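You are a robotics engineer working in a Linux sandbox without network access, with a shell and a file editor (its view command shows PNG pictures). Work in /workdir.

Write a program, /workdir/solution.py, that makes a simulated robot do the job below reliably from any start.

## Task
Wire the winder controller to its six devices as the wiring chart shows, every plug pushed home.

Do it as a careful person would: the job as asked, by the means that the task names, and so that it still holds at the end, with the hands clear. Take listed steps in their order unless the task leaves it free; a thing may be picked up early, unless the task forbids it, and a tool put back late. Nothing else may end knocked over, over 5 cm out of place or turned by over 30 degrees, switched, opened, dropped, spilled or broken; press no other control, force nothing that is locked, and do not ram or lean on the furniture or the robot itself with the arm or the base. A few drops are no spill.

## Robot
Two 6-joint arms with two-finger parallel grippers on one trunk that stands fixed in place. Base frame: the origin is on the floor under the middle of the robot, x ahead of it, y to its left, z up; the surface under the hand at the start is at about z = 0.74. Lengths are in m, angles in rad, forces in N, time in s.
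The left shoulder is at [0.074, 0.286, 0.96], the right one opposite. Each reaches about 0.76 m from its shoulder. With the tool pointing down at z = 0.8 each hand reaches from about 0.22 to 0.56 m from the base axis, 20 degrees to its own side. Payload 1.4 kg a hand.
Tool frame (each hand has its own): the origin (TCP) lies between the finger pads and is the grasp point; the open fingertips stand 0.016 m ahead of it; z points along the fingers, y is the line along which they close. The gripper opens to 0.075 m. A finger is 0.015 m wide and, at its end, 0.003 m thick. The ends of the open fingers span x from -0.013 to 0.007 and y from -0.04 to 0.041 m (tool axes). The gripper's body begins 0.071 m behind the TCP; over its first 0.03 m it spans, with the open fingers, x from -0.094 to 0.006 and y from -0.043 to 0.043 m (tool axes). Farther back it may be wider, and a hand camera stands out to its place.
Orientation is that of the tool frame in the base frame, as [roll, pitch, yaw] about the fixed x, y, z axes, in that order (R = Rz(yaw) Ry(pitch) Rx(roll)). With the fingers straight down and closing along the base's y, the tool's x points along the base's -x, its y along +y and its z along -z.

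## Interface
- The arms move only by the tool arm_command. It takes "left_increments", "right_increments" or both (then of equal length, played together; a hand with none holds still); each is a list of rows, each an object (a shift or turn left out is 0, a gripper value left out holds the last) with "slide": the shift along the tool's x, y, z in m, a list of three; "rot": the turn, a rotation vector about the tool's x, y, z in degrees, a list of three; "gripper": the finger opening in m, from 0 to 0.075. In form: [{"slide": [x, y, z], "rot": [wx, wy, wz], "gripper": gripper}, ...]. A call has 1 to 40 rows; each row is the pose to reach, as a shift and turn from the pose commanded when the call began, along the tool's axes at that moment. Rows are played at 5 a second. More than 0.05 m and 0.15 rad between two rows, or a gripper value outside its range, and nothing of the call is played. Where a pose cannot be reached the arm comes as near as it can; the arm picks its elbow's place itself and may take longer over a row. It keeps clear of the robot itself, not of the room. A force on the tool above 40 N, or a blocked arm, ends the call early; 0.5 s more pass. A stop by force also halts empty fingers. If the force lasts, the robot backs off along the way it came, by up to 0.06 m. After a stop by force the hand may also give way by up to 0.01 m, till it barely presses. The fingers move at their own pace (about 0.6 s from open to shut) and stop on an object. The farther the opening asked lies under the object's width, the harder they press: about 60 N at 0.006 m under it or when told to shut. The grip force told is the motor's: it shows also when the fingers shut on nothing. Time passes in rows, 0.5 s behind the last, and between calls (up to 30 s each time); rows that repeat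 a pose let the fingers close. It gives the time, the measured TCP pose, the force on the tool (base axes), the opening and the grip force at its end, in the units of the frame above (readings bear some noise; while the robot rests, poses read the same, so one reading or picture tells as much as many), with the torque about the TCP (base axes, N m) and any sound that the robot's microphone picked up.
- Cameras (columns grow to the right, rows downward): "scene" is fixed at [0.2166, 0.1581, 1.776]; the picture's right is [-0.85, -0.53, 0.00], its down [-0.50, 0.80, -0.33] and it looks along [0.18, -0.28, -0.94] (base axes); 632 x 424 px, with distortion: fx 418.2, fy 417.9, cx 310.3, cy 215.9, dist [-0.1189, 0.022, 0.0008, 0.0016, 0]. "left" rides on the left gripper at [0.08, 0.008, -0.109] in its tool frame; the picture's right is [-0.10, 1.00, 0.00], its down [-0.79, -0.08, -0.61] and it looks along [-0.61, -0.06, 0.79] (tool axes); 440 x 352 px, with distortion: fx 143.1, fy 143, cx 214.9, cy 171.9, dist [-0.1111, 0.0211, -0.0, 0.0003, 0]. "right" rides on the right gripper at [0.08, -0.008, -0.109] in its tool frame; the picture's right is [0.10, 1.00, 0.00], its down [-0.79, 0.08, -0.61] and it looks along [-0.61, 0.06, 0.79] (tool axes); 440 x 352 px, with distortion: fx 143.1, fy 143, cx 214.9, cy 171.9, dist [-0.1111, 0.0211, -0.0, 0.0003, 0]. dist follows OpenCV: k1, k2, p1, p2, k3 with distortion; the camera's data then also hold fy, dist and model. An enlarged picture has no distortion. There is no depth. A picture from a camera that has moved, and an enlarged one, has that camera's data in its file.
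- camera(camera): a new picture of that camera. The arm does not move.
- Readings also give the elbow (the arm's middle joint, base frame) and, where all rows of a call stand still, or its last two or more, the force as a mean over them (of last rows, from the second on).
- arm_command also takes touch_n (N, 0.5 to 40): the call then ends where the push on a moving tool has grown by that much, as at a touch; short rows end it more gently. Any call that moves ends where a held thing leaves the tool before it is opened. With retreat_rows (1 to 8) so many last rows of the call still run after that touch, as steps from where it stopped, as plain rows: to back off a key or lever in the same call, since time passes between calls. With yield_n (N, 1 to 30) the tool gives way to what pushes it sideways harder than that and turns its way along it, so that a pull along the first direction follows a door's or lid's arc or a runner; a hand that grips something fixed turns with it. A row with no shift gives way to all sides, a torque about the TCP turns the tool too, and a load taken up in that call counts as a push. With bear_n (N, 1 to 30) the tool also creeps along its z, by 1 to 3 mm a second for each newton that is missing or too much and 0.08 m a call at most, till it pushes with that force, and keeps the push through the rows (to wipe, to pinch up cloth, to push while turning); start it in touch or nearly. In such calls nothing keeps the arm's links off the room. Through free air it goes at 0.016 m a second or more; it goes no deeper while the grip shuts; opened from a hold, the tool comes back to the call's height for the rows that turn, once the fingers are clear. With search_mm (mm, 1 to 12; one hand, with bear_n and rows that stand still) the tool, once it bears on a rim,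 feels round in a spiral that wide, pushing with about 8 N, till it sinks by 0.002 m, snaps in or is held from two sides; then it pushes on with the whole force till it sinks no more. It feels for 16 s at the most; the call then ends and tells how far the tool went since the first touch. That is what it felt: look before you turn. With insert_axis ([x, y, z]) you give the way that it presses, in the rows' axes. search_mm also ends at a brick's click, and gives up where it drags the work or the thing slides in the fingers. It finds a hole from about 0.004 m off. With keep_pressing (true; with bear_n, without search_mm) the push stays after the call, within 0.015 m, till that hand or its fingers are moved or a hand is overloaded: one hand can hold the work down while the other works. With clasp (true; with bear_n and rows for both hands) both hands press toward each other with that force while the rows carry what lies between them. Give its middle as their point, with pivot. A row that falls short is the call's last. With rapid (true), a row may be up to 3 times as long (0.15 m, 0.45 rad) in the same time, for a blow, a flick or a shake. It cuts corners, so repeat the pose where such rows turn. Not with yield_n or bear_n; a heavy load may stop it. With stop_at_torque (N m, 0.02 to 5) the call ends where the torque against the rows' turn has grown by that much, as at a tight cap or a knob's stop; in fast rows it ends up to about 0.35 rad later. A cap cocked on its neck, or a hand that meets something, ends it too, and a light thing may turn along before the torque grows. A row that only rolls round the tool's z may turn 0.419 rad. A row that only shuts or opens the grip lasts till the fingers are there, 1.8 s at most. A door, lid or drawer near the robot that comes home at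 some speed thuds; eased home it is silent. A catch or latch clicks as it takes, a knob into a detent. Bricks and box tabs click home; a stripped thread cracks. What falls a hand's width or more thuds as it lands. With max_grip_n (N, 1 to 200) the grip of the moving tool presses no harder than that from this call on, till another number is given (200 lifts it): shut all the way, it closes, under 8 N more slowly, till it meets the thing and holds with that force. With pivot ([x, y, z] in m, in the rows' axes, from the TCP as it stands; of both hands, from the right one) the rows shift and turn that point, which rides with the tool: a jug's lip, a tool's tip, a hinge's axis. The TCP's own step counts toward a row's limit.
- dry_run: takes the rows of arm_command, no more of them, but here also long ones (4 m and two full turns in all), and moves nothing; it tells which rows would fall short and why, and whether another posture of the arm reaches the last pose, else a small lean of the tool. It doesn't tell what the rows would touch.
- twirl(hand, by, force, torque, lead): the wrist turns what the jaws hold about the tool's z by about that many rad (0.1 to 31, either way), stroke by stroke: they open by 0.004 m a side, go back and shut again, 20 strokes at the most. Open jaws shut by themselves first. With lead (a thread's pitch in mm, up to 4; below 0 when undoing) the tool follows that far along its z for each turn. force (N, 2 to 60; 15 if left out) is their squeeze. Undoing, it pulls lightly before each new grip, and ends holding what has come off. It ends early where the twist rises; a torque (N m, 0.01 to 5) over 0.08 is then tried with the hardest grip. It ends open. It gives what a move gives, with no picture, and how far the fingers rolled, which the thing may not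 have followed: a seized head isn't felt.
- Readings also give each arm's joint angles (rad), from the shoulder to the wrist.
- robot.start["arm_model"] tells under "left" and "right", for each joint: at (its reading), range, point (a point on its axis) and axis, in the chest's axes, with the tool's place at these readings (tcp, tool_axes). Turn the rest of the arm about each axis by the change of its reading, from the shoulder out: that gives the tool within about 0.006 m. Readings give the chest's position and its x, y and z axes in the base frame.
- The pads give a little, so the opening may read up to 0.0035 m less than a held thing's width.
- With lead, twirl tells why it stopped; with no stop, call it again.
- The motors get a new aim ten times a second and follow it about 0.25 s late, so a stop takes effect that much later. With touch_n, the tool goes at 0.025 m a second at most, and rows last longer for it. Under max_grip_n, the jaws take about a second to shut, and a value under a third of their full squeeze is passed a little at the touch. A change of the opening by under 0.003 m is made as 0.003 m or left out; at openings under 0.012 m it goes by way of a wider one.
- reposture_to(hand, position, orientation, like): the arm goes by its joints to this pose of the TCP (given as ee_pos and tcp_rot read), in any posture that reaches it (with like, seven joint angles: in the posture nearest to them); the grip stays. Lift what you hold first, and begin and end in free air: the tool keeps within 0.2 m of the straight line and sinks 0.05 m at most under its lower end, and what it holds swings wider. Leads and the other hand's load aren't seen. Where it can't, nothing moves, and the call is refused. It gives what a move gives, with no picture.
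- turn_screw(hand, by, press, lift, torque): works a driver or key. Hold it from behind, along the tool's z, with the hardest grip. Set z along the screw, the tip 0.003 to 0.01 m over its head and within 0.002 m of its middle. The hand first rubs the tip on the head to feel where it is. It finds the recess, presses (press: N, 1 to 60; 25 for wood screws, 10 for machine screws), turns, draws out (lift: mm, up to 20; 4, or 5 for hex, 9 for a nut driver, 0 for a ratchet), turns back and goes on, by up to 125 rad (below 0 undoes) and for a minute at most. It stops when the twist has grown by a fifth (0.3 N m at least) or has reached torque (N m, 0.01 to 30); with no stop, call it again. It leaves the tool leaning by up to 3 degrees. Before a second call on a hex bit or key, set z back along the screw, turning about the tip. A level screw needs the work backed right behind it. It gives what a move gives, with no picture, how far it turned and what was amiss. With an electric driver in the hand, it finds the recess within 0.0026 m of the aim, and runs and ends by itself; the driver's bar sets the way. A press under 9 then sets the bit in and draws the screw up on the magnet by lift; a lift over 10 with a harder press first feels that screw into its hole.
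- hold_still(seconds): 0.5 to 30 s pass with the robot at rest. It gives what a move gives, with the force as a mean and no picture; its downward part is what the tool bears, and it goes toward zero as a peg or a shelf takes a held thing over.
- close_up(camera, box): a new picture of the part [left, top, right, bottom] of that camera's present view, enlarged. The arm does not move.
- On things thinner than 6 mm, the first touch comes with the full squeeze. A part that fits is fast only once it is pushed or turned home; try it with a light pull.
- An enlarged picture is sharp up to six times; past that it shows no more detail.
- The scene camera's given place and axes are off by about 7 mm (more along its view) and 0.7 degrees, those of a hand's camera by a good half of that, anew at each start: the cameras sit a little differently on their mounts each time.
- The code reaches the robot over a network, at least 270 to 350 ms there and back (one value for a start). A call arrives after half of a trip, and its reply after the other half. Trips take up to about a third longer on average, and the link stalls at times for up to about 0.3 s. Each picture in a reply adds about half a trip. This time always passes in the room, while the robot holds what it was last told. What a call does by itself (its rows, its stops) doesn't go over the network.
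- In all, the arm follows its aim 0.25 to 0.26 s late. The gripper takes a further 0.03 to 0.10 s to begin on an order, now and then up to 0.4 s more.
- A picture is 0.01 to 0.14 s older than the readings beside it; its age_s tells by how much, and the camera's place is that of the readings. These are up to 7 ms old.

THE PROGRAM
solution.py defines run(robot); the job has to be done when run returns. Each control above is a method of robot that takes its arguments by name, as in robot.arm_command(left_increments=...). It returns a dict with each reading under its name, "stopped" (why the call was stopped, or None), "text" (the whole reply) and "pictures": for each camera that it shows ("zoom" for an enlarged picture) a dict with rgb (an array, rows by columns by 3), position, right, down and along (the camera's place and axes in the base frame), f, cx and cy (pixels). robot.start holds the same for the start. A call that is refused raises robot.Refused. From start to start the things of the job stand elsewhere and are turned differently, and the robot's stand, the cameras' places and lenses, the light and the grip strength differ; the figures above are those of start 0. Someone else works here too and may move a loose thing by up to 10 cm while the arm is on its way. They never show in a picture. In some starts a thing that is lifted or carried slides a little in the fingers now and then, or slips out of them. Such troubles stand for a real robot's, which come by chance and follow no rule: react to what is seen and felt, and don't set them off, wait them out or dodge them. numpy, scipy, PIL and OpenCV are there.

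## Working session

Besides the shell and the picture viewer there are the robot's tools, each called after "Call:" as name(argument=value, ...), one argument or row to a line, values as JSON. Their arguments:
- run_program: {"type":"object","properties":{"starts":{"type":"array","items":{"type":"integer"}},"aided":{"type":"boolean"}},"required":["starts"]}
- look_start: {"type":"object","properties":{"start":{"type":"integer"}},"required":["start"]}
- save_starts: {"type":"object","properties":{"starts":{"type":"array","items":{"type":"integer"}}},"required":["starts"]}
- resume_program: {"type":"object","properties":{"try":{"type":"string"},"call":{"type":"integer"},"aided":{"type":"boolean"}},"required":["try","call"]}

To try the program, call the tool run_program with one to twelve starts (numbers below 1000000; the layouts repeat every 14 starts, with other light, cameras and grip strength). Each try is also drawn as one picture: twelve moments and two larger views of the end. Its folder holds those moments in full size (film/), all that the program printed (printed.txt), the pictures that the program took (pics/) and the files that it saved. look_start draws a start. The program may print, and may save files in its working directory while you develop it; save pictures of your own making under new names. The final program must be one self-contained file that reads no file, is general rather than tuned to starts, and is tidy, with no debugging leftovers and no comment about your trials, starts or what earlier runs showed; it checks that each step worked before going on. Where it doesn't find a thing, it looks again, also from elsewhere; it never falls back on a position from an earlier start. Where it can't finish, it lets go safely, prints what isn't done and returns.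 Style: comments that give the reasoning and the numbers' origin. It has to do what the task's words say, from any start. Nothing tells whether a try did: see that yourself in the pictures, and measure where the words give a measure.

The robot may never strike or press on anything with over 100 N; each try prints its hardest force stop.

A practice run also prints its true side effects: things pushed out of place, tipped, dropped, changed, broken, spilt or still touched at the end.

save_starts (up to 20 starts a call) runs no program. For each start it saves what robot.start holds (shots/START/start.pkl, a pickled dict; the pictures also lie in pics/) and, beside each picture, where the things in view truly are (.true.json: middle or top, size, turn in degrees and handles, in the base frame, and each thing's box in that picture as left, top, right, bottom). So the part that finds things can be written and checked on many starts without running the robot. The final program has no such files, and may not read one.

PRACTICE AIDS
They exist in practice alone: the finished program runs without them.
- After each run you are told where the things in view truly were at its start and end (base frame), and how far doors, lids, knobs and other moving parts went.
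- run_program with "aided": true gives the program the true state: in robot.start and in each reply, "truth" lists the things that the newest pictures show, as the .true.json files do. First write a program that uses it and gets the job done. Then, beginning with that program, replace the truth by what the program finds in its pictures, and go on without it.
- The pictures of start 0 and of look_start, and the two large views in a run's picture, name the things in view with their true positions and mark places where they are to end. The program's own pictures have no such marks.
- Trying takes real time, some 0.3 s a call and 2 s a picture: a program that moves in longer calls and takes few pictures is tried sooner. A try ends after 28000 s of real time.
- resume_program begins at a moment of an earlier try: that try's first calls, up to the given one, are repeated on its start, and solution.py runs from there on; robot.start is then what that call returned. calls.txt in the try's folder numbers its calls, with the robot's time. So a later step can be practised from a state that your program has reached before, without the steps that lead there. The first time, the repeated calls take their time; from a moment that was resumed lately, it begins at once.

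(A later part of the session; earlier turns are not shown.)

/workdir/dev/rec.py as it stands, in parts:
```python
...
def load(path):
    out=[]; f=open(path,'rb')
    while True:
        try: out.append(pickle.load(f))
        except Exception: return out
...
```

```bash
cd /workdir; cat src/20_arm.py src/30_rings.py; cat dev/build.sh dev/rec.py dev/mont.py; cat solution.py
```

```text
# ---- The arms ----------------------------------------------------------------------------
# How far (rad) friction lets each joint trail its command, from slow strokes to and fro.
JOINT_LAG = np.array([0.004, 0.013, 0.010, 0.008, 0.008, 0.008])
FINGER_APEX = np.array([0.002, 0.0, 0.016])        # the tip's corner that the hand camera sees, in the tool frame
APEX_SPREAD = 0.003                                # the two apexes are this much farther apart than the opening
FULL_OPEN = 0.075


class Arm:
    """One arm. Poses given to it and by it are true ones: the readings with the calibration applied."""

    def __init__(self, robot, side):
        self.robot, self.side = robot, side
        self.sign = 1 if side == "left" else -1
        self.chain = Chain(robot.start, side)
        self.note(robot.start)
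        self.offsets = np.zeros(6)                 # true joint angles less the readings
        self.mount_error = np.eye(4)               # true camera in the frame of the stated one
        self.lens = View(robot.start["pictures"][side])
        self.mount = inverse(self.reading) @ self.lens.camera
        self.command = self.reading.copy()         # rows count from the commanded pose, so it is tracked
        self.lag = np.zeros(6)
        self.parked = False

    def note(self, reply):
        side = self.side
        self.reply = reply
        self.reading = pose(Rotation.from_euler("xyz", reply[side + "_tcp_rot"]).as_matrix(), reply[side + "_ee_pos"])
        self.joints = np.array(reply[side + "_joint angles"])[Chain.JOINTS]
        self.force = np.array(reply[side + "_wrist_force"])
        self.width = reply[side + "_gripper_width"]

    def nudge(self, joints, change):
        """What a small change of the joint angles does to a pose in the base frame."""
        return self.chain.forward(joints + change) @ inverse(self.chain.forward(joints))

    @property
    def tool(self):
        return self.nudge(self.joints, self.offsets) @ self.reading

    @property
    def camera_in_tool(self):
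        return self.mount @ self.mount_error

    def solve(self, tool):
        """Joint readings for a true pose, and the room that the joints then have."""
        joints, room = self.chain.solve(tool)
        joints = joints - self.offsets
        limits = self.chain.limits
        return joints, min(room + 0.03, (joints - limits[:, 0]).min(), (limits[:, 1] - joints).min())

    def room(self, tool):
        return self.solve(tool)[1]

    def rows_to(self, commands, opening=None):
        back = inverse(self.command)
        rows = [{"slide": (back @ t)[:3, 3].tolist(), "rot": np.degrees(turn_vector((back @ t)[:3, :3])).tolist()}
                for t in commands]
        return rows if opening is None else [dict(row, gripper=opening) for row in rows]

    def play(self, commands, opening=None, **options):
        """Plays commanded poses, a row each; tells whether all of them were played."""
        self.parked = False
        for first in range(0, len(commands), 40):
            part = commands[first:first + 40]
            self.note(self.robot.arm_command(**{self.side + "_increments": self.rows_to(part, opening)}, **options))
            self.command = part[-1]
            if self.reply["stopped"] or "bear_n" in options:
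                self.lag = np.zeros(6)
                self.command = self.reading.copy()
                return not self.reply["stopped"]
        return True

    def follow(self, tools, opening=None, step=0.04, bias=None, by_joints=False, **options):
        """Goes through true poses, on straight lines or by the joints, leading each joint by its friction's lag."""
        chain, start = self.chain, self.tool
        joints, lag, commands = self.solve(start)[0], self.lag, []
        for goal in tools:
            first, last = joints, self.solve(goal)[0]
            distance, angle = gap(start, goal)
            count = max(1, math.ceil(max(distance / step, angle / 0.11)))
            for share in np.arange(1, count + 1) / count:
                aim = first + share * (last - first) if by_joints else self.solve(between(start, goal, share))[0]
                # A joint that is to move by 3 mrad or more must be led by the whole lag.
                lag = np.clip(lag + (aim - joints) * JOINT_LAG / 0.0015, -JOINT_LAG, JOINT_LAG)
                joints = aim
                command = chain.forward(np.clip(aim + lag, *chain.limits.T))
                commands.append(command if bias is None else shifted(command, bias))
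            start = goal
        self.lag = lag
        return self.play(self.within_limits(commands), opening, **options)

    def within_limits(self, commands):
        """Splits rows that would be longer than the 0.05 m and 0.15 rad allowed."""
        rows = [self.command]
        for command in commands:
            last = rows[-1]
            distance, angle = gap(last, command)
            count = max(1, math.ceil(max(distance / 0.049, angle / 0.147)))
            rows += [between(last, command, k / count) for k in range(1, count + 1)]
        return rows[1:]

    def resync(self, share=0.5):
        """In free air the command is the reading plus the lag; this keeps the tracked one from drifting."""
        self.command = between(self.command, self.nudge(self.joints, self.lag) @ self.reading, share)

    def grip(self, opening):
        self.play([self.command], opening)

    def look(self, point, zoom):
        """An enlarged picture round a point given in the base frame."""
        self.lens.camera = self.tool @ self.camera_in_tool
        size = np.array(self.lens.rgb.shape[1::-1], float)
        half = size / zoom / 2
        middle = np.clip(self.lens.project(point), half, size - half)
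        reply = self.robot.close_up(camera=self.side, box=[float(v) for v in (*(middle - half), *(middle + half))])
        view = View(reply["pictures"]["zoom"])
        view.arm, view.joints, view.stated, view.width = self, self.joints, view.camera, self.width
        self.place(view)
        return view

    def place(self, view):
        view.camera = self.nudge(view.joints, self.offsets) @ view.stated @ self.mount_error

    def viewpoint(self, point, heading, slant, distance):
        """A tool pose that has the point in the part of the picture that the fingers leave free.

        The camera looks at it along the heading, slanted from the vertical. The free part reaches from
        19 degrees behind the fingers' direction to 33 ahead of it. Other headings and slants are tried in turn.
        """
        options = [(abs(swing) + abs(more) + abs(ahead - 12) / 2, swing, more, ahead)
                   for swing in range(-60, 61, 15) for more in (-10, 0, 10, 20) for ahead in (2, 12, 20)]
        for _, swing, more, ahead in sorted(options):
            way, angle = heading + rad(swing), slant + rad(more)
            eye = point + distance * (math.cos(angle) * UP - math.sin(angle) * level(way))
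            axes = tool_axes(way, angle - rad(ahead))
            tool = pose(axes, eye - axes @ self.mount[:3, 3])
            if self.room(tool) > 0.1 and tool[2, 3] > BENCH_Z + 0.125:
                return tool
        return None


# ---- Sockets -----------------------------------------------------------------------------
CIRCLE = np.linspace(0, 2 * math.pi, 48, endpoint=False)


def ellipse_points(ellipse, scale):
    """Points round an OpenCV ellipse; scale may be an array, which adds a first axis."""
    middle, (a, b), angle = ellipse
    spokes = np.column_stack([a / 2 * np.cos(CIRCLE), b / 2 * np.sin(CIRCLE)]) @ turn(rad(angle) * UP)[:2, :2].T
    return middle + np.multiply.outer(scale, spokes)


def ellipse_misfit(ellipse, points):
    middle, (a, b), angle = ellipse
    local = (points - middle) @ turn(rad(angle) * UP)[:2, :2]
    return np.abs(np.hypot(local[:, 0] * 2 / a, local[:, 1] * 2 / b) - 1)


def ring_kind(grey, ellipse):
    """+1 for a controller's ring, -1 for a device's, else 0.

    The controller's is dark from 0.70 of its radius outward, on a light panel and round a dark hole.
    A device's is light from 0.52 of its radius outward, on a darker face and round a dark middle.
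    """
    hole, middle, inner, band, outer, rim, round_about = sample(
        grey, ellipse_points(ellipse, np.array([0.3, 0.43, 0.58, 0.76, 0.85, 1.09, 1.17])))
    if (np.mean(round_about > 1.4 * outer + 5) > 0.9 and np.mean(inner > 1.2 * outer + 5) > 0.85
            and np.median(hole) < 0.8 * np.median(inner)):
        return 1
    if (np.mean(band > 1.1 * rim + 5) > 0.8 and np.mean(band > 1.2 * middle + 5) > 0.9
            and np.median(inner) > 0.75 * np.median(band) and np.median(band) > 60):
        return -1
    return 0


def circle_pose(rays):
    """Middle and the two possible normals of the unit circle on whose cone the rays lie."""
    mean = unit(rays.mean(0))
    across = unit(np.cross(mean, [0.0, 1.0, 0.0]))
    axes = np.array([across, np.cross(mean, across), mean])
    local = rays @ axes.T
    size = local[:, 0].std()
    x, y = local[:, 0] / local[:, 2] / size, local[:, 1] / local[:, 2] / size
    a, b, c, d, e, f = np.linalg.svd(np.column_stack([x * x, x * y, y * y, x, y, np.ones_like(x)]))[2][-1]
    cone = np.array([[a, b / 2, d / 2 * size], [b / 2, c, e / 2 * size], [d / 2 * size, e / 2 * size, f * size ** 2]])
    (low, mid, high), vectors = np.linalg.eigh(cone * np.sign(a))
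    if not low < 0 < mid:
        return []
    along, wide = vectors[:, 0] * np.sign(vectors[2, 0]), vectors[:, 2]
    g, h = math.sqrt((high - mid) / (high - low)), math.sqrt((mid - low) / (high - low))
    return [((s * g * low * wide + h * high * along) @ axes / math.sqrt(-high * low), (s * g * wide + h * along) @ axes)
            for s in (1, -1)]


def find_rings(view):
    """Whole socket rings in a picture: (row, middle, inward normal), the last two in the camera's axes."""
    # The blue channel parts the white rings from the yellow device too.
    grey = cv2.GaussianBlur(view.rgb @ np.float32([0.2, 0.2, 0.6]), (0, 0), 0.7)
    found = []
    for threshold in range(25, 215, 12):
        for contour in cv2.findContours((grey > threshold).astype(np.uint8), cv2.RETR_LIST, cv2.CHAIN_APPROX_NONE)[0]:
            if 28 < len(contour) < 1000:
                ellipse = cv2.fitEllipse(contour)
                short, long = sorted(ellipse[1])
                if short > max(9, 0.35 * long) and \
                        ellipse_misfit(ellipse, contour[:, 0]).max() * short / 2 < 1 + 0.02 * short:
                    found.append((ring_kind(grey, ellipse), ellipse))
    rings, taken = [], []
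    # The light inside of a controller's ring looks like a device's ring, so the controller's come first.
    for kind, ellipse in sorted((item for item in found if item[0]), key=lambda item: -item[0]):
        if any(math.dist(ellipse[0], other) < min(ellipse[1]) / 2 for other in taken):
            continue
        taken.append(ellipse[0])
        for _ in range(2):
            spokes = ellipse_points(ellipse, np.linspace(0.84, 1.16, 33))
            slope = kind * np.gradient(sample(grey, spokes), axis=0)
            weight = np.maximum(slope - 0.5 * slope.max(0), 0)[..., None] + 1e-9
            edge = (spokes * weight).sum(0) / weight.sum(0)
            keep = np.ones(len(edge), bool)
            for _ in range(3):
                ellipse = cv2.fitEllipse(edge[keep].astype(np.float32))
                misfit = ellipse_misfit(ellipse, edge)
                keep = misfit < max(3 * np.median(misfit), 0.005)
        poses = circle_pose(view.rays(edge[keep]))
        if not poses or not view.inside(edge, 2).all():
            continue
        # Sockets are level, which settles the normal; where it points tells the row.
        middle, normal = min(poses, key=lambda item: abs(view.camera[2, :3] @ item[1]))
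        inward = view.camera[:3, :3] @ normal
        row = "controller" if inward[0] > 0.8 else "left" if inward[1] > 0.8 else "right" if inward[1] < -0.8 else None
        if row and (kind > 0) == (row == "controller") and abs(inward[2]) < 0.25:
            middle = middle * RING_RADIUS[row]
            if abs(carry(view.camera, middle)[2] - SOCKET_Z) < 0.045:
                rings.append((row, middle, normal))
    return rings


#!/bin/sh
cd /workdir; cat src/*.py > dev/main.py
import pickle,sys,time,zlib
class Rec:
    """Records every call and reply."""
    def __init__(s,robot,name='calls.pkl'):
        s._r=robot; s.start=robot.start; s.Refused=robot.Refused; s.n=0; s._f=open(name,'wb'); pickle.dump(('start',{},robot.start,0),s._f)
    def __getattr__(s,k):
        if k.startswith('__'): raise AttributeError(k)
        def f(**kw):
            t=time.time(); r=getattr(s._r,k)(**kw); s.n+=1
            pickle.dump((k,kw,r,time.time()-t),s._f); s._f.flush(); return r
        return f
def load(path):
    out=[]; f=open(path,'rb')
    while True:
        try: out.append(pickle.load(f))
        except Exception: return out
def quiet():
    sys.stdout=open('log.txt','w',buffering=1)
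import sys,cv2,numpy as np,os
# mont.py out cols width files...
out,cols,w=sys.argv[1],int(sys.argv[2]),int(sys.argv[3]); a=[]
for f in sys.argv[4:]:
    im=cv2.imread(f); h=int(w*0.8); s=min(w/im.shape[1],h/im.shape[0]); im=cv2.resize(im,None,fx=s,fy=s,interpolation=cv2.INTER_AREA if s<1 else cv2.INTER_CUBIC)
    c=np.zeros((h,w,3),np.uint8); c[:im.shape[0],:im.shape[1]]=im[:h,:w]; cv2.putText(c,os.path.basename(f)[:-4],(3,14),0,0.5,(255,255,0),1); a.append(c)
while len(a)%cols: a.append(a[0]*0)
cv2.imwrite(out,np.vstack([np.hstack(a[i:i+cols]) for i in range(0,len(a),cols)]))
import sys
sys.path.insert(0,'/workdir/dev')
from main import *
import rec,pickle
def run(robot):
    robot=rec.Rec(robot); rec.quiet(); V=[]; M=[]
    L,R=Arm(robot,'left'),Arm(robot,'right')
    def go(a,T):
        q0=a.joints; a.follow([T],by_joints=True,step=0.048); M.append((a.side,q0,a.joints,T,a.reading,a.lag)); a.resync()
    def keep(v,tag): a=v.arm; v.arm=a.side; v.tag=tag; v.tool=a.reading; v.rgb=v.rgb.astype(np.uint8); v.lag=a.lag; V.append(v)
    def see(a,pt,h,sl,d,tag,zoom=2):
        pt=np.array(pt); h=heading_of(pt-a.chain.point[0]) if h is None else rad(h)
        go(a,a.viewpoint(pt,h,rad(sl),d)); keep(a.look(pt,zoom),tag)
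    def fingers(a): keep(a.look(carry(a.tool,FINGER_APEX),4),'fingers')
    park=lambda a: go(a,pose(tool_axes(a.sign*rad(30),0),[0.25,a.sign*0.46,1.0]))
    park(L)
    see(R,(0.40,-0.43,0.775),-90,52,0.3,'row'); fingers(R)
    see(R,(0.42,-0.43,0.775),-60,45,0.26,'row')
    see(R,(0.28,-0.33,0.748),None,12,0.3,'top'); fingers(R)
    see(R,(0.46,-0.33,0.748),None,12,0.3,'top')
    see(R,(0.55,-0.08,0.775),0,62,0.32,'row'); fingers(R)
    go(R,pose(tool_axes(rad(10),rad(62)),[0.46,-0.12,1.10])); keep(R.look(np.array([0.75,-0.08,0.93]),2),'chart')
    see(R,(0.40,-0.05,0.748),None,12,0.3,'top')
    see(R,(0.40,0.27,0.775),90,60,0.4,'row')
    park(R)
    see(L,(0.40,-0.43,0.775),-90,62,0.45,'row',3)
    see(L,(0.55,-0.08,0.775),-20,62,0.34,'row'); fingers(L)
    see(L,(0.28,0.15,0.748),None,12,0.3,'top'); fingers(L)
    see(L,(0.46,0.15,0.748),None,12,0.3,'top')
    see(L,(0.40,0.27,0.775),55,50,0.3,'row'); fingers(L)
    see(L,(0.40,0.27,0.775),90,46,0.3,'row')
    pickle.dump((V,M,robot.start),open('survey.pkl','wb'))
```

```bash
cd /workdir; cat dev/t8.py; cat v/t1.txt | head -120
```

```text
import sys,pickle,time,glob; sys.path.insert(0,'dev')
from main import *
np.set_printoptions(precision=4,suppress=True,linewidth=170)
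def apexes(views):
    v=views[0]; light=np.max([cv2.GaussianBlur(w.rgb.astype(np.float32),(0,0),1) for w in views],0)
    return light
for f in sorted(glob.glob('runs/007*/survey.pkl')):
    V,M,st=pickle.load(open(f,'rb'))
    class Fake: start=st
    A={s:Arm(Fake,s) for s in ('left','right')}
    obs=[]
    for v in V:
        v.rgb=v.rgb.astype(np.float32); v.rings=find_rings(v)
    print(f,[(v.arm[0]+v.tag[0],''.join(r[0][0] for r in v.rings)) for v in V])
    # landmarks from whole rows
    marks={}
    for row,n in ROW_COUNT.items():
        for v in V:
            r=[x for x in v.rings if x[0]==row]
            if len(r)==n:
                r.sort(key=lambda x:-carry(v.camera,x[1])[1 if row=='controller' else 0])
                for k,x in enumerate(r):
                    obs.append((v,(row,k),x[1],x[2])); marks.setdefault((row,k),np.r_[carry(v.camera,x[1]),heading_of(v.camera[:3,:3]@x[2])])
    keys=list(marks); x=np.r_[np.zeros(36),1,1,np.concatenate([marks[k] for k in keys])]
    def cam(v,x,mode):
        a=A[v.arm]; p=x[:18] if v.arm=='left' else x[18:36]; dq=p[:6].copy()
        if 'b' in mode: dq+=p[12:18]*v.lag/JOINT_LAG
        return a.nudge(v.joints,dq)@v.stated@pose(turn(p[6:9]),p[9:12])
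    def res(x,mode):
        out=[]; C={id(v):cam(v,x,mode) for v in V if v.rings}; m=x[38:].reshape(-1,4)
        for v,k,c,n in obs:
            T=C[id(v)]; P=m[keys.index(k)]; c=c*x[36 if k[0]=='controller' else 37]
            e=(carry(inverse(T),P[:3])-c)*1000; u=unit(c); e=e-0.7*u*(u@e)
            out+=[e,np.degrees(np.cross(T[:3,:3]@n,level(P[3])))*0.4]
        pr=np.tile(np.r_[[0.03]*6,[0.006]*3,[0.003]*3,[0.005]*6],2)
        return np.r_[np.concatenate(out),x[:36]/pr*0.7,(m[:,2]-m[:,2].mean())*2000]
    for it in range(2):
        x=least_squares(res,x,args=('',),loss='soft_l1',x_scale=0.01,max_nfev=10).x
        m=x[38:].reshape(-1,4); obs=[]
        for v in V:
            for row,c,n in v.rings:
                d=np.linalg.norm(m[:,:3]-carry(cam(v,x,''),c),axis=1); j=d.argmin()
                if d[j]<0.025: obs.append((v,keys[j],c,n))
    for mode in ('','b'):
        x=least_squares(res,x,args=(mode,),loss='soft_l1',x_scale=0.01,max_nfev=10).x
        r=res(x,mode)[:6*len(obs)].reshape(-1,6); print(mode,len(obs),'rms',np.sqrt((r**2).mean(0)).round(2),'scale',x[36:38])
        for p in (x[:18],x[18:36]): print('   ',np.degrees(p[:9]).round(1),(p[9:12]*1000).round(1),(p[12:]*1000).round(1))
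    m=x[38:].reshape(-1,4); h=m[:6,3].mean(); Rm=turn(h*UP); print('origin',m[0,:3],np.degrees(h).round(1))
    print(np.c_[((m[:,:2]-m[0,:2])@Rm[:2,:2])*1000,np.degrees(m[:,3]-h)].round(1).T)
    E=np.array([(T[:3,3]-rd[:3,3])*1000 for s,q0,q1,T,rd,lag in M]); print('move err rms',np.sqrt((E**2).mean(0)),np.abs(E).max(0))
[[ 0.5917  0.0395  0.765 ]
 [ 0.5917 -0.0226  0.765 ]
 [ 0.5929 -0.0848  0.765 ]
 [ 0.5937 -0.1465  0.765 ]
 [ 0.5932 -0.2083  0.765 ]
 [ 0.5936 -0.2714  0.765 ]]
[[ 0.5898  0.0401  0.77  ]
 [ 0.5899 -0.0218  0.77  ]
 [ 0.5911 -0.0836  0.77  ]
 [ 0.5919 -0.145   0.77  ]
 [ 0.5913 -0.2064  0.77  ]
 [ 0.5917 -0.2692  0.77  ]]
[[ 0.5861  0.0412  0.78  ]
 [ 0.5862 -0.02    0.78  ]
 [ 0.5873 -0.0812  0.78  ]
 [ 0.5881 -0.142   0.78  ]
 [ 0.5876 -0.2028  0.78  ]
 [ 0.588  -0.265   0.78  ]]
bottom front [[ 0.5878  0.0773  0.74  ]
 [ 0.5909 -0.308   0.74  ]]
top front [[ 0.5985  0.0803  0.8   ]
 [ 0.6018 -0.323   0.8   ]
 [ 0.6707  0.0783  0.8   ]]
top front [[ 0.5946  0.0811  0.81  ]
 [ 0.5978 -0.3181  0.81  ]
 [ 0.666   0.0791  0.81  ]]
top front [[ 0.5907  0.0819  0.82  ]
 [ 0.5939 -0.3131  0.82  ]
 [ 0.6614  0.0799  0.82  ]]
dev [[0.5413 0.2329 0.77  ]
 [0.4435 0.2314 0.77  ]
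 [0.3474 0.2298 0.77  ]]
left 90 0
0.65  . . . . . . . . . . . . . . . . .
0.60  . . . . . . . . . . . . . . . . .
0.55  5 4 3 2 1 0 . . . . . . . . . . .
0.50  5 4 3 2 1 0 . . . . . . . . . . .
0.45  6 4 3 2 1 0 . . . . . . . . . . .
0.40  6 4 3 1 0 . . . . . . . . . . . .
0.35  6 4 2 1 . . . . . . . . . . . . .
0.30  5 4 2 0 . . . . . . . . . . . . .
0.25  3 3 2 . . . . . . . . . . . . . .
0.20  1 1 1 . . . . . . . . . . . . . .
0.15  0 . . . . . . . . . . . . . . . .
left 90 20
0.65  . . . . . . . . . . . . . . . . .
0.60  . . . . . . . . . . . . . . . . .
0.55  4 3 2 1 . . . . . . . . . . . . .
0.50  4 3 2 1 0 . . . . . . . . . . . .
0.45  4 3 1 0 . . . . . . . . . . . . .
0.40  4 2 1 0 . . . . . . . . . . . . .
0.35  4 2 0 . . . . . . . . . . . . . .
0.30  4 2 0 . . . . . . . . . . . . . .
0.25  3 1 . . . . . . . . . . . . . . .
0.20  1 0 . . . . . . . . . . . . . . .
0.15  0 . . . . . . . . . . . . . . . .
left 90 35
0.65  . . . . . . . . . . . . . . . . .
0.60  . . . . . . . . . . . . . . . . .
0.55  3 2 0 . . . . . . . . . . . . . .
0.50  3 1 0 . . . . . . . . . . . . . .
0.45  3 1 0 . . . . . . . . . . . . . .
0.40  2 1 . . . . . . . . . . . . . . .
0.35  2 0 . . . . . . . . . . . . . . .
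0.30  1 . . . . . . . . . . . . . . . .
0.25  1 . . . . . . . . . . . . . . . .
0.20  0 . . . . . . . . . . . . . . . .
0.15  . . . . . . . . . . . . . . . . .
left 0 0
0.65  . . . . . . . . . . . . . . . . .
0.60  . . . . . . . . . . . . . . . . .
0.55  2 1 . . . . . . . . . . . . . . .
0.50  5 5 5 4 3 . . . . . . . . . . . .
0.45  7 7 7 6 6 5 3 . . . . . . . . . .
0.40  9 9 8 8 7 6 5 3 . . . . . . . . .
0.35  9 9 9 9 9 8 7 5 3 . . . . . . . .
0.30  7 7 8 9 9 9 8 7 5 2 . . . . . . .
0.25  5 5 6 7 8 9 9 8 6 4 . . . . . . .
0.20  3 3 4 5 6 8 9 8 7 5 2 . . . . . .
0.15  1 1 2 4 5 7 9 8 8 6 4 . . . . . .
left 0 20
0.65  . . . . . . . . . . . . . . . . .
0.60  8 8 8 6 . . . . . . . . . . . . .
0.55  9 9 9 9 8 7 . . . . . . . . . . .
0.50  9 9 9 9 9 9 8 4 . . . . . . . . .
0.45  9 9 9 9 9 9 9 7 4 . . . . . . . .
0.40  8 8 8 9 9 9 9 9 7 . . . . . . . .
0.35  6 6 6 7 9 9 9 9 8 6 . . . . . . .
0.30  3 4 4 6 7 9 9 9 9 7 . . . . . . .
0.25  1 2 3 4 5 7 9 9 9 7 4 . . . . . .
0.20  0 0 1 3 4 6 8 8 8 7 5 . . . . . .
0.15  . . 0 2 4 6 7 7 6 6 5 . . . . . .
left 0 35
0.65  9 9 9 8 5 . . . . . . . . . . . .
0.60  9 9 9 9 9 8 5 . . . . . . . . . .
0.55  9 9 9 9 9 9 9 7 . . . . . . . . .
0.50  9 9 9 9 9 9 9 9 7 . . . . . . . .
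0.45  7 7 8 9 9 9 9 9 9 5 . . . . . . .
0.40  5 5 6 7 8 9 9 9 9 8 . . . . . . .
0.35  3 3 4 5 6 8 9 9 9 9 5 . . . . . .
0.30  1 1 2 3 5 7 9 9 9 9 6 . . . . . .
0.25  . . 1 2 4 6 8 9 8 8 6 . . . . . .
0.20  . . . 1 3 5 8 7 7 7 6 . . . . . .
0.15  . . . 1 3 5 6 5 5 5 5 . . . . . .
left -90 0
0.65  . . . . . . . . . . . . . . . . .
0.60  . . . . . . . . . . . . . . . . .
0.55  5 5 4 3 . . . . . . . . . . . . .
0.50  5 6 6 6 4 2 . . . . . . . . . . .
0.45  6 7 8 7 6 5 3 . . . . . . . . . .
0.40  6 7 8 8 8 7 5 3 . . . . . . . . .
0.35  6 8 9 9 9 8 7 5 2 . . . . . . . .
0.30  5 6 7 8 9 9 8 6 4 . . . . . . . .
0.25  3 4 5 6 8 9 8 7 5 2 . . . . . . .
0.20  1 2 3 5 7 9 9 8 6 4 . . . . . . .
0.15  0 1 2 4 6 8 9 8 7 5 . . . . . . .
left -90 20
0.65  . . . . . . . . . . . . . . . . .
0.60  . . . . . . . . . . . . . . . . .
0.55  4 5 5 5 5 3 . . . . . . . . . . .
```

```bash
cd /workdir; ls runs/007_start0 runs/007_start0/pics runs/005_start0/pics start0/pics; python3 dev/mont.py v/m.png 4 440 runs/007_start0/pics/*zoom*.png 2>&1 | tail -1; cat shots/0/pics/*scene*.true.json | head -c 2500
```

```text
runs/005_start0/pics:
000_left.json
000_left.png
000_right.json
000_right.png
000_scene.json
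000_scene.png
003_zoom.json
003_zoom.png
006_zoom.json
006_zoom.png
008_zoom.json
008_zoom.png
010_zoom.json
010_zoom.png
013_zoom.json
013_zoom.png
015_zoom.json
015_zoom.png
020_zoom.json
020_zoom.png
022_zoom.json
022_zoom.png
025_zoom.json
025_zoom.png
027_zoom.json
027_zoom.png
030_zoom.json
030_zoom.png
031_scene.json
031_scene.png
035_zoom.json
035_zoom.png
036_zoom.json
036_zoom.png
037_zoom.json
037_zoom.png
038_scene.json
038_scene.png

runs/007_start0:
calls.pkl
calls.txt
film
film.png
log.txt
pics
printed.txt
solution.py
survey.pkl

runs/007_start0/pics:
000_left.json
000_left.png
000_right.json
000_right.png
000_scene.json
000_scene.png
004_zoom.json
004_zoom.png
005_zoom.json
005_zoom.png
007_zoom.json
007_zoom.png
010_zoom.json
010_zoom.png
011_zoom.json
011_zoom.png
013_zoom.json
013_zoom.png
016_zoom.json
016_zoom.png
017_zoom.json
017_zoom.png
019_zoom.json
019_zoom.png
022_zoom.json
022_zoom.png
024_zoom.json
024_zoom.png
028_zoom.json
028_zoom.png
031_zoom.json
031_zoom.png
032_zoom.json
032_zoom.png
035_zoom.json
035_zoom.png
036_zoom.json
036_zoom.png
038_zoom.json
038_zoom.png
041_zoom.json
041_zoom.png
042_zoom.json
042_zoom.png
044_zoom.json
044_zoom.png

start0/pics:
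000_left.json
000_left.png
000_right.json
000_right.png
000_scene.json
000_scene.png
{"time_s": 0.0, "things": [{"name": "orange lead", "centre": [0.342, -0.021, 0.743], "corners": [[0.361, -0.227, 0.748], [0.361, -0.227, 0.748], [0.322, 0.185, 0.748], [0.322, 0.185, 0.748]], "top_z": 0.748, "box": [264, 197, 340, 343]}, {"name": "orange plug", "centre": [0.319, 0.212, 0.748], "size": [0.017, 0.017, 0.056], "yaw": 5.0, "tilt": 91, "foot_top_z": [0.74, 0.757], "box": [252, 342, 266, 365]}, {"name": "orange plug", "centre": [0.364, -0.254, 0.748], "size": [0.017, 0.017, 0.056], "yaw": -174.0, "tilt": 91, "foot_top_z": [0.74, 0.757], "box": [337, 178, 349, 197]}, {"name": "purple lead", "centre": [0.52, -0.221, 0.743], "corners": [[0.567, -0.422, 0.748], [0.567, -0.422, 0.748], [0.473, -0.019, 0.748], [0.473, -0.019, 0.748]], "top_z": 0.748, "box": [259, 107, 311, 239]}, {"name": "purple plug", "centre": [0.467, 0.007, 0.748], "size": [0.017, 0.017, 0.056], "yaw": 13.0, "tilt": 91, "foot_top_z": [0.74, 0.757], "box": [250, 239, 261, 261]}, {"name": "purple plug", "centre": [0.573, -0.448, 0.748], "size": [0.017, 0.017, 0.056], "yaw": -167.0, "tilt": 91, "foot_top_z": [0.74, 0.757]}, {"name": "yellow lead", "centre": [0.425, -0.181, 0.743], "corners": [[0.446, -0.386, 0.748], [0.446, -0.386, 0.748], [0.404, 0.025, 0.748], [0.404, 0.025, 0.748]], "top_z": 0.748, "box": [307, 155, 331, 206]}, {"name": "yellow plug", "centre": [0.401, 0.052, 0.748], "size": [0.017, 0.017, 0.056], "yaw": 6.0, "tilt": 91, "foot_top_z": [0.739, 0.757], "box": [264, 275, 271, 282]}, {"name": "yellow plug", "centre": [0.448, -0.413, 0.748], "size": [0.017, 0.017, 0.056], "yaw": -175.0, "tilt": 91, "foot_top_z": [0.74, 0.757]}, {"name": "red lead", "centre": [0.302, -0.123, 0.743], "corners": [[0.293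, -0.33, 0.748], [0.293, -0.33, 0.748], [0.31, 0.084, 0.748], [0.31, 0.084, 0.748]], "top_z": 0.748, "box": [332, 178, 381, 251]}, {"name": "red plug", "centre": [0.311, 0.111, 0.748], "size": [0.017, 0.017, 0.056], "yaw": -2.0, "tilt": 91, "foot_top_z": [0.74, 0.757], "box": [277, 310, 292, 330]}, {"name": "red plug", "centre": [0.292, -0.357, 0.748], "size": [0.017, 0.017, 0.056], "yaw": 178.0, "tilt": 91, "foot_top_z": [0.74, 0.757], "box": [379, 162, 392, 179]}, {"name": "blue lead", "centre": [0.527, -0.051, 0.743], "corners": [[0.518, -0.257, 0.75], [0.518, -0.257, 0.75], [0.536, 0.156, 0.748], [0.536, 0.156, 0.748]], "top_z": 0.75, "box": [199, 159, 295, 285]}, {"name": "blue plug", "centre": [0.537, 0.183, 0.748], "size": [0.017, 0.017, 0.056], "yaw": -3.0, "tilt": 
```

View /workdir/start0/pics/000_scene.png

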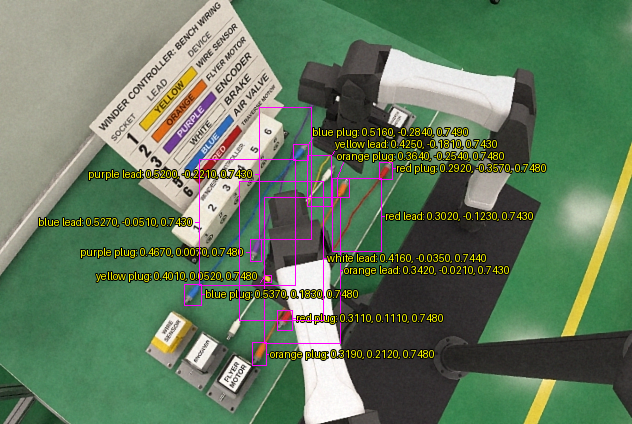

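View /workdir/v/m.png

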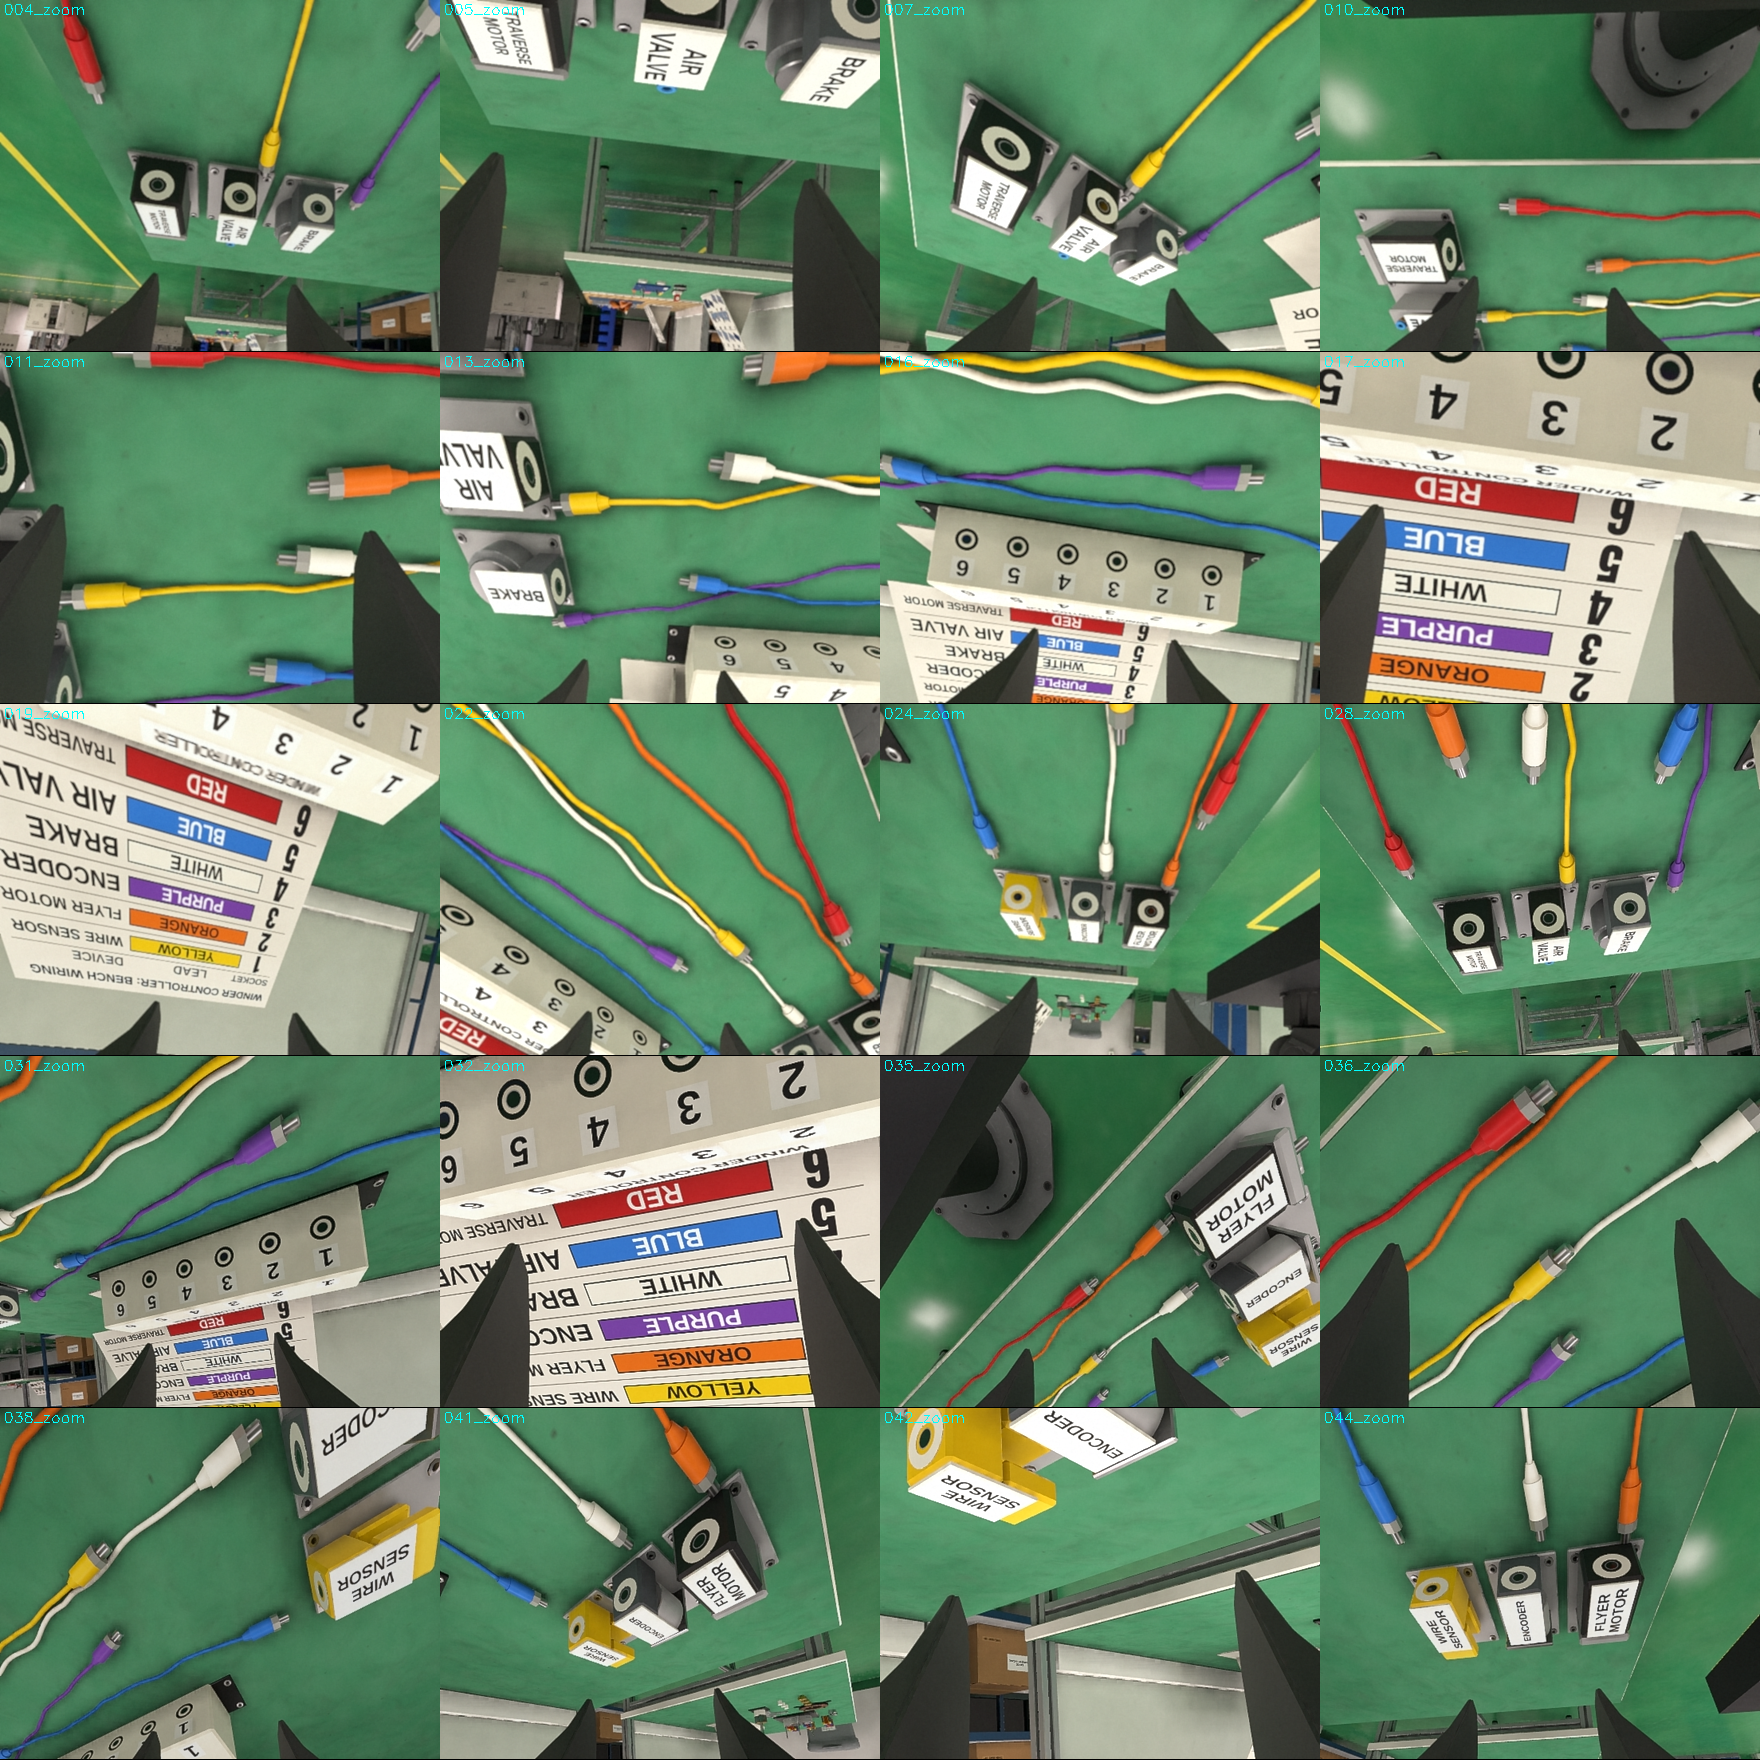

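```bash
cd /workdir; python3 - <<'E'
import pickle,numpy as np
np.set_printoptions(precision=3,suppress=True,linewidth=170)
for s in range(14):
    st=pickle.load(open(f'shots/{s}/start.pkl','rb')); p=st['pictures']['scene']
    print(s,np.array(p['position']),np.array(p['along']),round(p['f']),p['rgb'].shape,round(st['pictures']['left']['f'],1),np.array(st['chest position']))
print(np.array(st['arm_model']['left']['range']).T)
E
ls runs/006_start0/pics runs/006_start8/pics; cat runs/006_start0/solution.py | head -40
```

```text
0 [0.217 0.158 1.776] [ 0.176 -0.284 -0.942] 418 (424, 632, 3) 143.1 [ 0.   -0.    0.96]
1 [ 0.188 -0.314  1.79 ] [ 0.231  0.247 -0.941] 433 (424, 632, 3) 143.1 [0.   0.   0.96]
2 [0.015 0.103 1.81 ] [ 0.399 -0.065 -0.915] 496 (424, 632, 3) 143.1 [-0.    0.    0.96]
3 [0.41  0.643 1.495] [-0.029 -0.699 -0.714] 411 (424, 632, 3) 143.1 [-0.   -0.    0.96]
4 [ 0.215 -0.746  1.465] [ 0.249  0.688 -0.682] 424 (424, 632, 3) 143.1 [-0.    0.    0.96]
5 [-0.492  0.905  1.894] [ 0.535 -0.568 -0.625] 521 (424, 632, 3) 143.1 [ 0.   -0.    0.96]
6 [ 0.15  -1.015  1.7  ] [ 0.125  0.716 -0.687] 521 (424, 632, 3) 143.1 [-0.    0.    0.96]
7 [ 0.218 -0.66   1.583] [ 0.177  0.548 -0.818] 446 (424, 632, 3) 143.1 [-0.   -0.    0.96]
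8 [ 0.128 -0.2    2.203] [ 0.155  0.128 -0.98 ] 463 (424, 632, 3) 143.1 [0.   0.   0.96]
9 [ 0.212 -1.02   1.768] [ 0.086  0.686 -0.722] 521 (424, 632, 3) 143.1 [-0.   -0.    0.96]
10 [-0.124 -0.246  2.098] [ 0.361  0.103 -0.927] 521 (424, 632, 3) 143.1 [ 0.   -0.    0.96]
11 [ 0.054 -0.189  2.147] [ 0.283  0.164 -0.945] 521 (424, 632, 3) 143.1 [-0.   -0.    0.96]
12 [0.177 0.885 1.67 ] [ 0.132 -0.726 -0.675] 521 (424, 632, 3) 143.1 [0.   0.   0.96]
13 [ 0.126 -0.292  1.76 ] [ 0.236  0.111 -0.965] 370 (424, 632, 3) 143.1 [-0.    0.    0.96]
[[-2.583 -1.536  0.     0.035 -1.536  0.035 -2.059]
 [ 3.019  2.059  0.     3.054  1.536  3.107  2.059]]
runs/006_start0/pics:
000_left.json
000_left.png
000_right.json
000_right.png
000_scene.json
000_scene.png

runs/006_start8/pics:
000_left.json
000_left.png
000_right.json
000_right.png
000_scene.json
000_scene.png
import sys,os
sys.path.insert(0,'/workdir/dev')
from lib0 import *
rad=np.radians
def run(robot):
    A=Arm(robot,'right'); K=Kin(robot.start,'right'); D=[]
    pickle.dump(robot.start,open('start.pkl','wb'))
    L=Arm(robot,'left'); L.go([0.25,0.45,1.0],step=0.045)
    print(robot.dry_run(right_increments=[dict(slide=[0,0,0.01])]))
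    print(robot.dry_run(right_increments=[dict(slide=[-0.9,0,0.01])]))
    for p,R in (([0.45,-0.15,0.83],toolR(0,rad(30))),([0.35,-0.3,0.83],toolR(rad(-90),rad(25)))):
        A.go(p,R,g=0.015); q,_=K.ik(A.cp,A.cR,A.q)
        sg=np.array([1,1,-1,1,1,1])
        for d in [0]+[5]*9+[-5]*12+[2]*4+[20]+[2]*6+[-40,40,-40,0,0]:
            q=q+d*0.001*sg; A.go(*K.fk(q)); D.append((q.copy(),A.q.copy(),A.p.copy(),A.R.copy(),A.F.copy(),A.last['right_torque']))
        r=robot.hold_still(seconds=5); A.read(r); D.append((q.copy(),A.q.copy(),A.p.copy(),A.R.copy(),A.F.copy(),A.last['right_torque']))
    pickle.dump(D,open('id.pkl','wb'))
```

```bash
cd /workdir; python3 dev/mont.py v/m.png 4 480 $(for s in 1 2 3 4 5 6 7 8 9 10 11 12; do ls shots/$s/pics/*scene.png; done)
```

```text
(no output)
```

View /workdir/v/m.png

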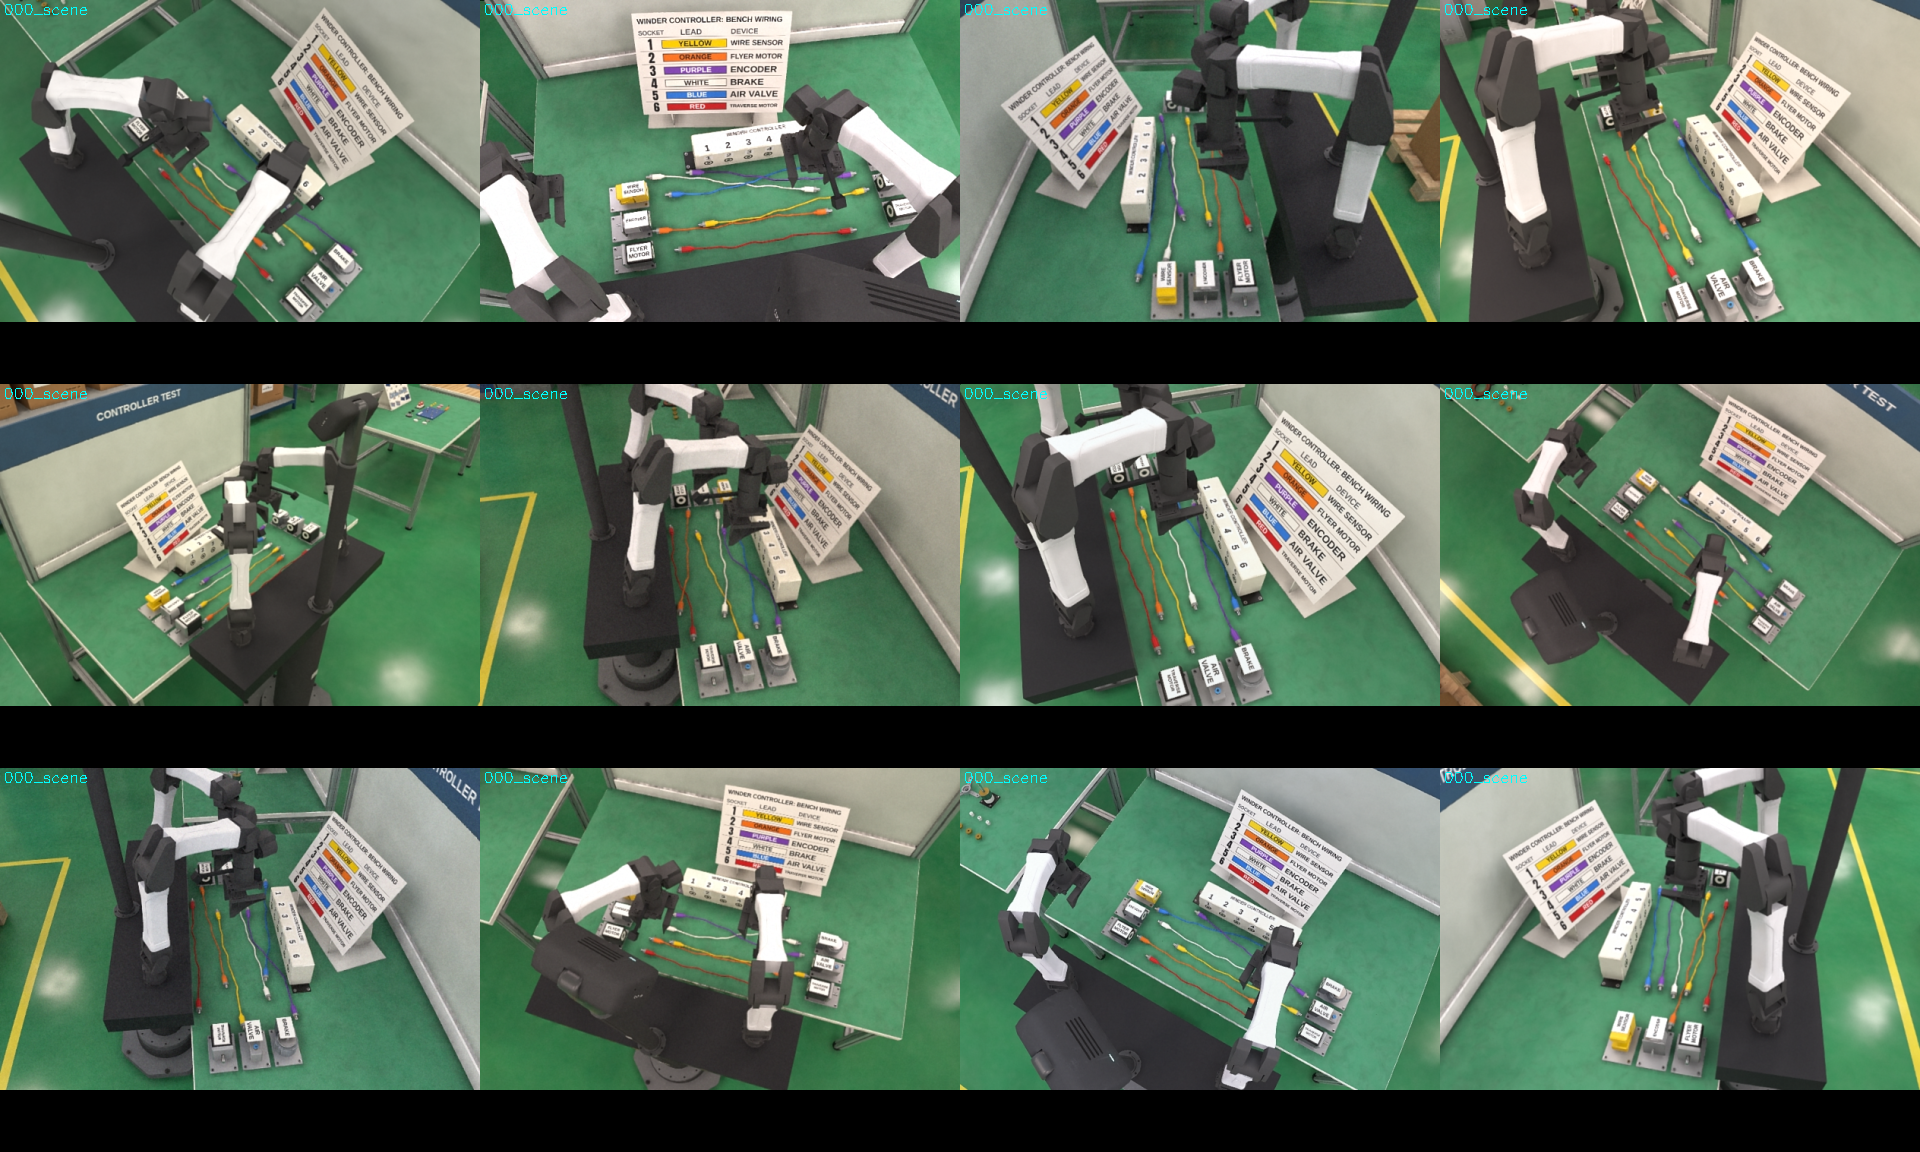

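```bash
cd /workdir; P=runs/005_start0/pics; python3 dev/mont.py v/m.png 4 440 $P/003_zoom.png $P/010_zoom.png $P/015_zoom.png $P/020_zoom.png $P/022_zoom.png $P/025_zoom.png $P/027_zoom.png $P/030_zoom.png $P/035_zoom.png $P/036_zoom.png $P/037_zoom.png $P/000_right.png; cat runs/005_start0/solution.py
```

```text
import sys,os
sys.path.insert(0,'/workdir/dev')
from lib0 import *
rad=np.radians
def run(robot):
    L=Arm(robot,'left'); A=Arm(robot,'right'); K=Kin(robot.start,'right')
    pickle.dump(robot.start,open('start.pkl','wb'))
    L.go([0.25,0.45,1.0],step=0.045)
    for g in (0.075,0.05,0.03,0.015,0.0):
        A.go(g=g); snap(robot,A,[160,110,270,198],'fingers')
    R=toolR(rad(-92),rad(20))
    A.go([0.292,-0.345,0.80],R,g=0.04)
    snap(robot,A,[165,100,275,188],'hover')
    A.go([0.290,-0.345,0.775],R); settle(A,K,A.cp.copy(),R,2)
    snap(robot,A,[165,110,275,198],'hover')
    A.go([0.290,-0.345,0.74],R,touch_n=5,step=0.005)
    snap(robot,A,[165,110,275,198],'down')
    A.cp=A.p.copy(); A.cR=A.R.copy()
    A.go(g=0.0)
    snap(robot,A,[180,130,260,194],'grip')
    A.go(A.cp+[0,0,0.05])
    snap(robot,A,[180,130,260,194],'lift')
    A.go([0.42,-0.25,0.9],toolR(rad(0),rad(20)))
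    snap(robot,A,[180,130,260,194],'lift')
    s=snap(robot,'scene')
    y=unit(np.array([0.45,-0.2,0.95])-s['position']); z=unit(np.array([1,0,0.])-y*y[0]); 
    for sg in (1,-1):
        R2=np.column_stack([np.cross(sg*y,z),sg*y,z]); q,e=K.ik(np.array([0.5,-0.2,0.92]),R2,A.q); print(q,e)
        if e<1e-3: break
    A.go([0.45,-0.2,0.95]); A.go([0.5,-0.2,0.92],R2)
    snap(robot,'scene',boxat(s,A.p-0.06*z,4),'side'); snap(robot,'scene',boxat(s,A.p,8),'side'); snap(robot,A,[180,130,260,194],'lift'); snap(robot,'scene')
    savelog()
```

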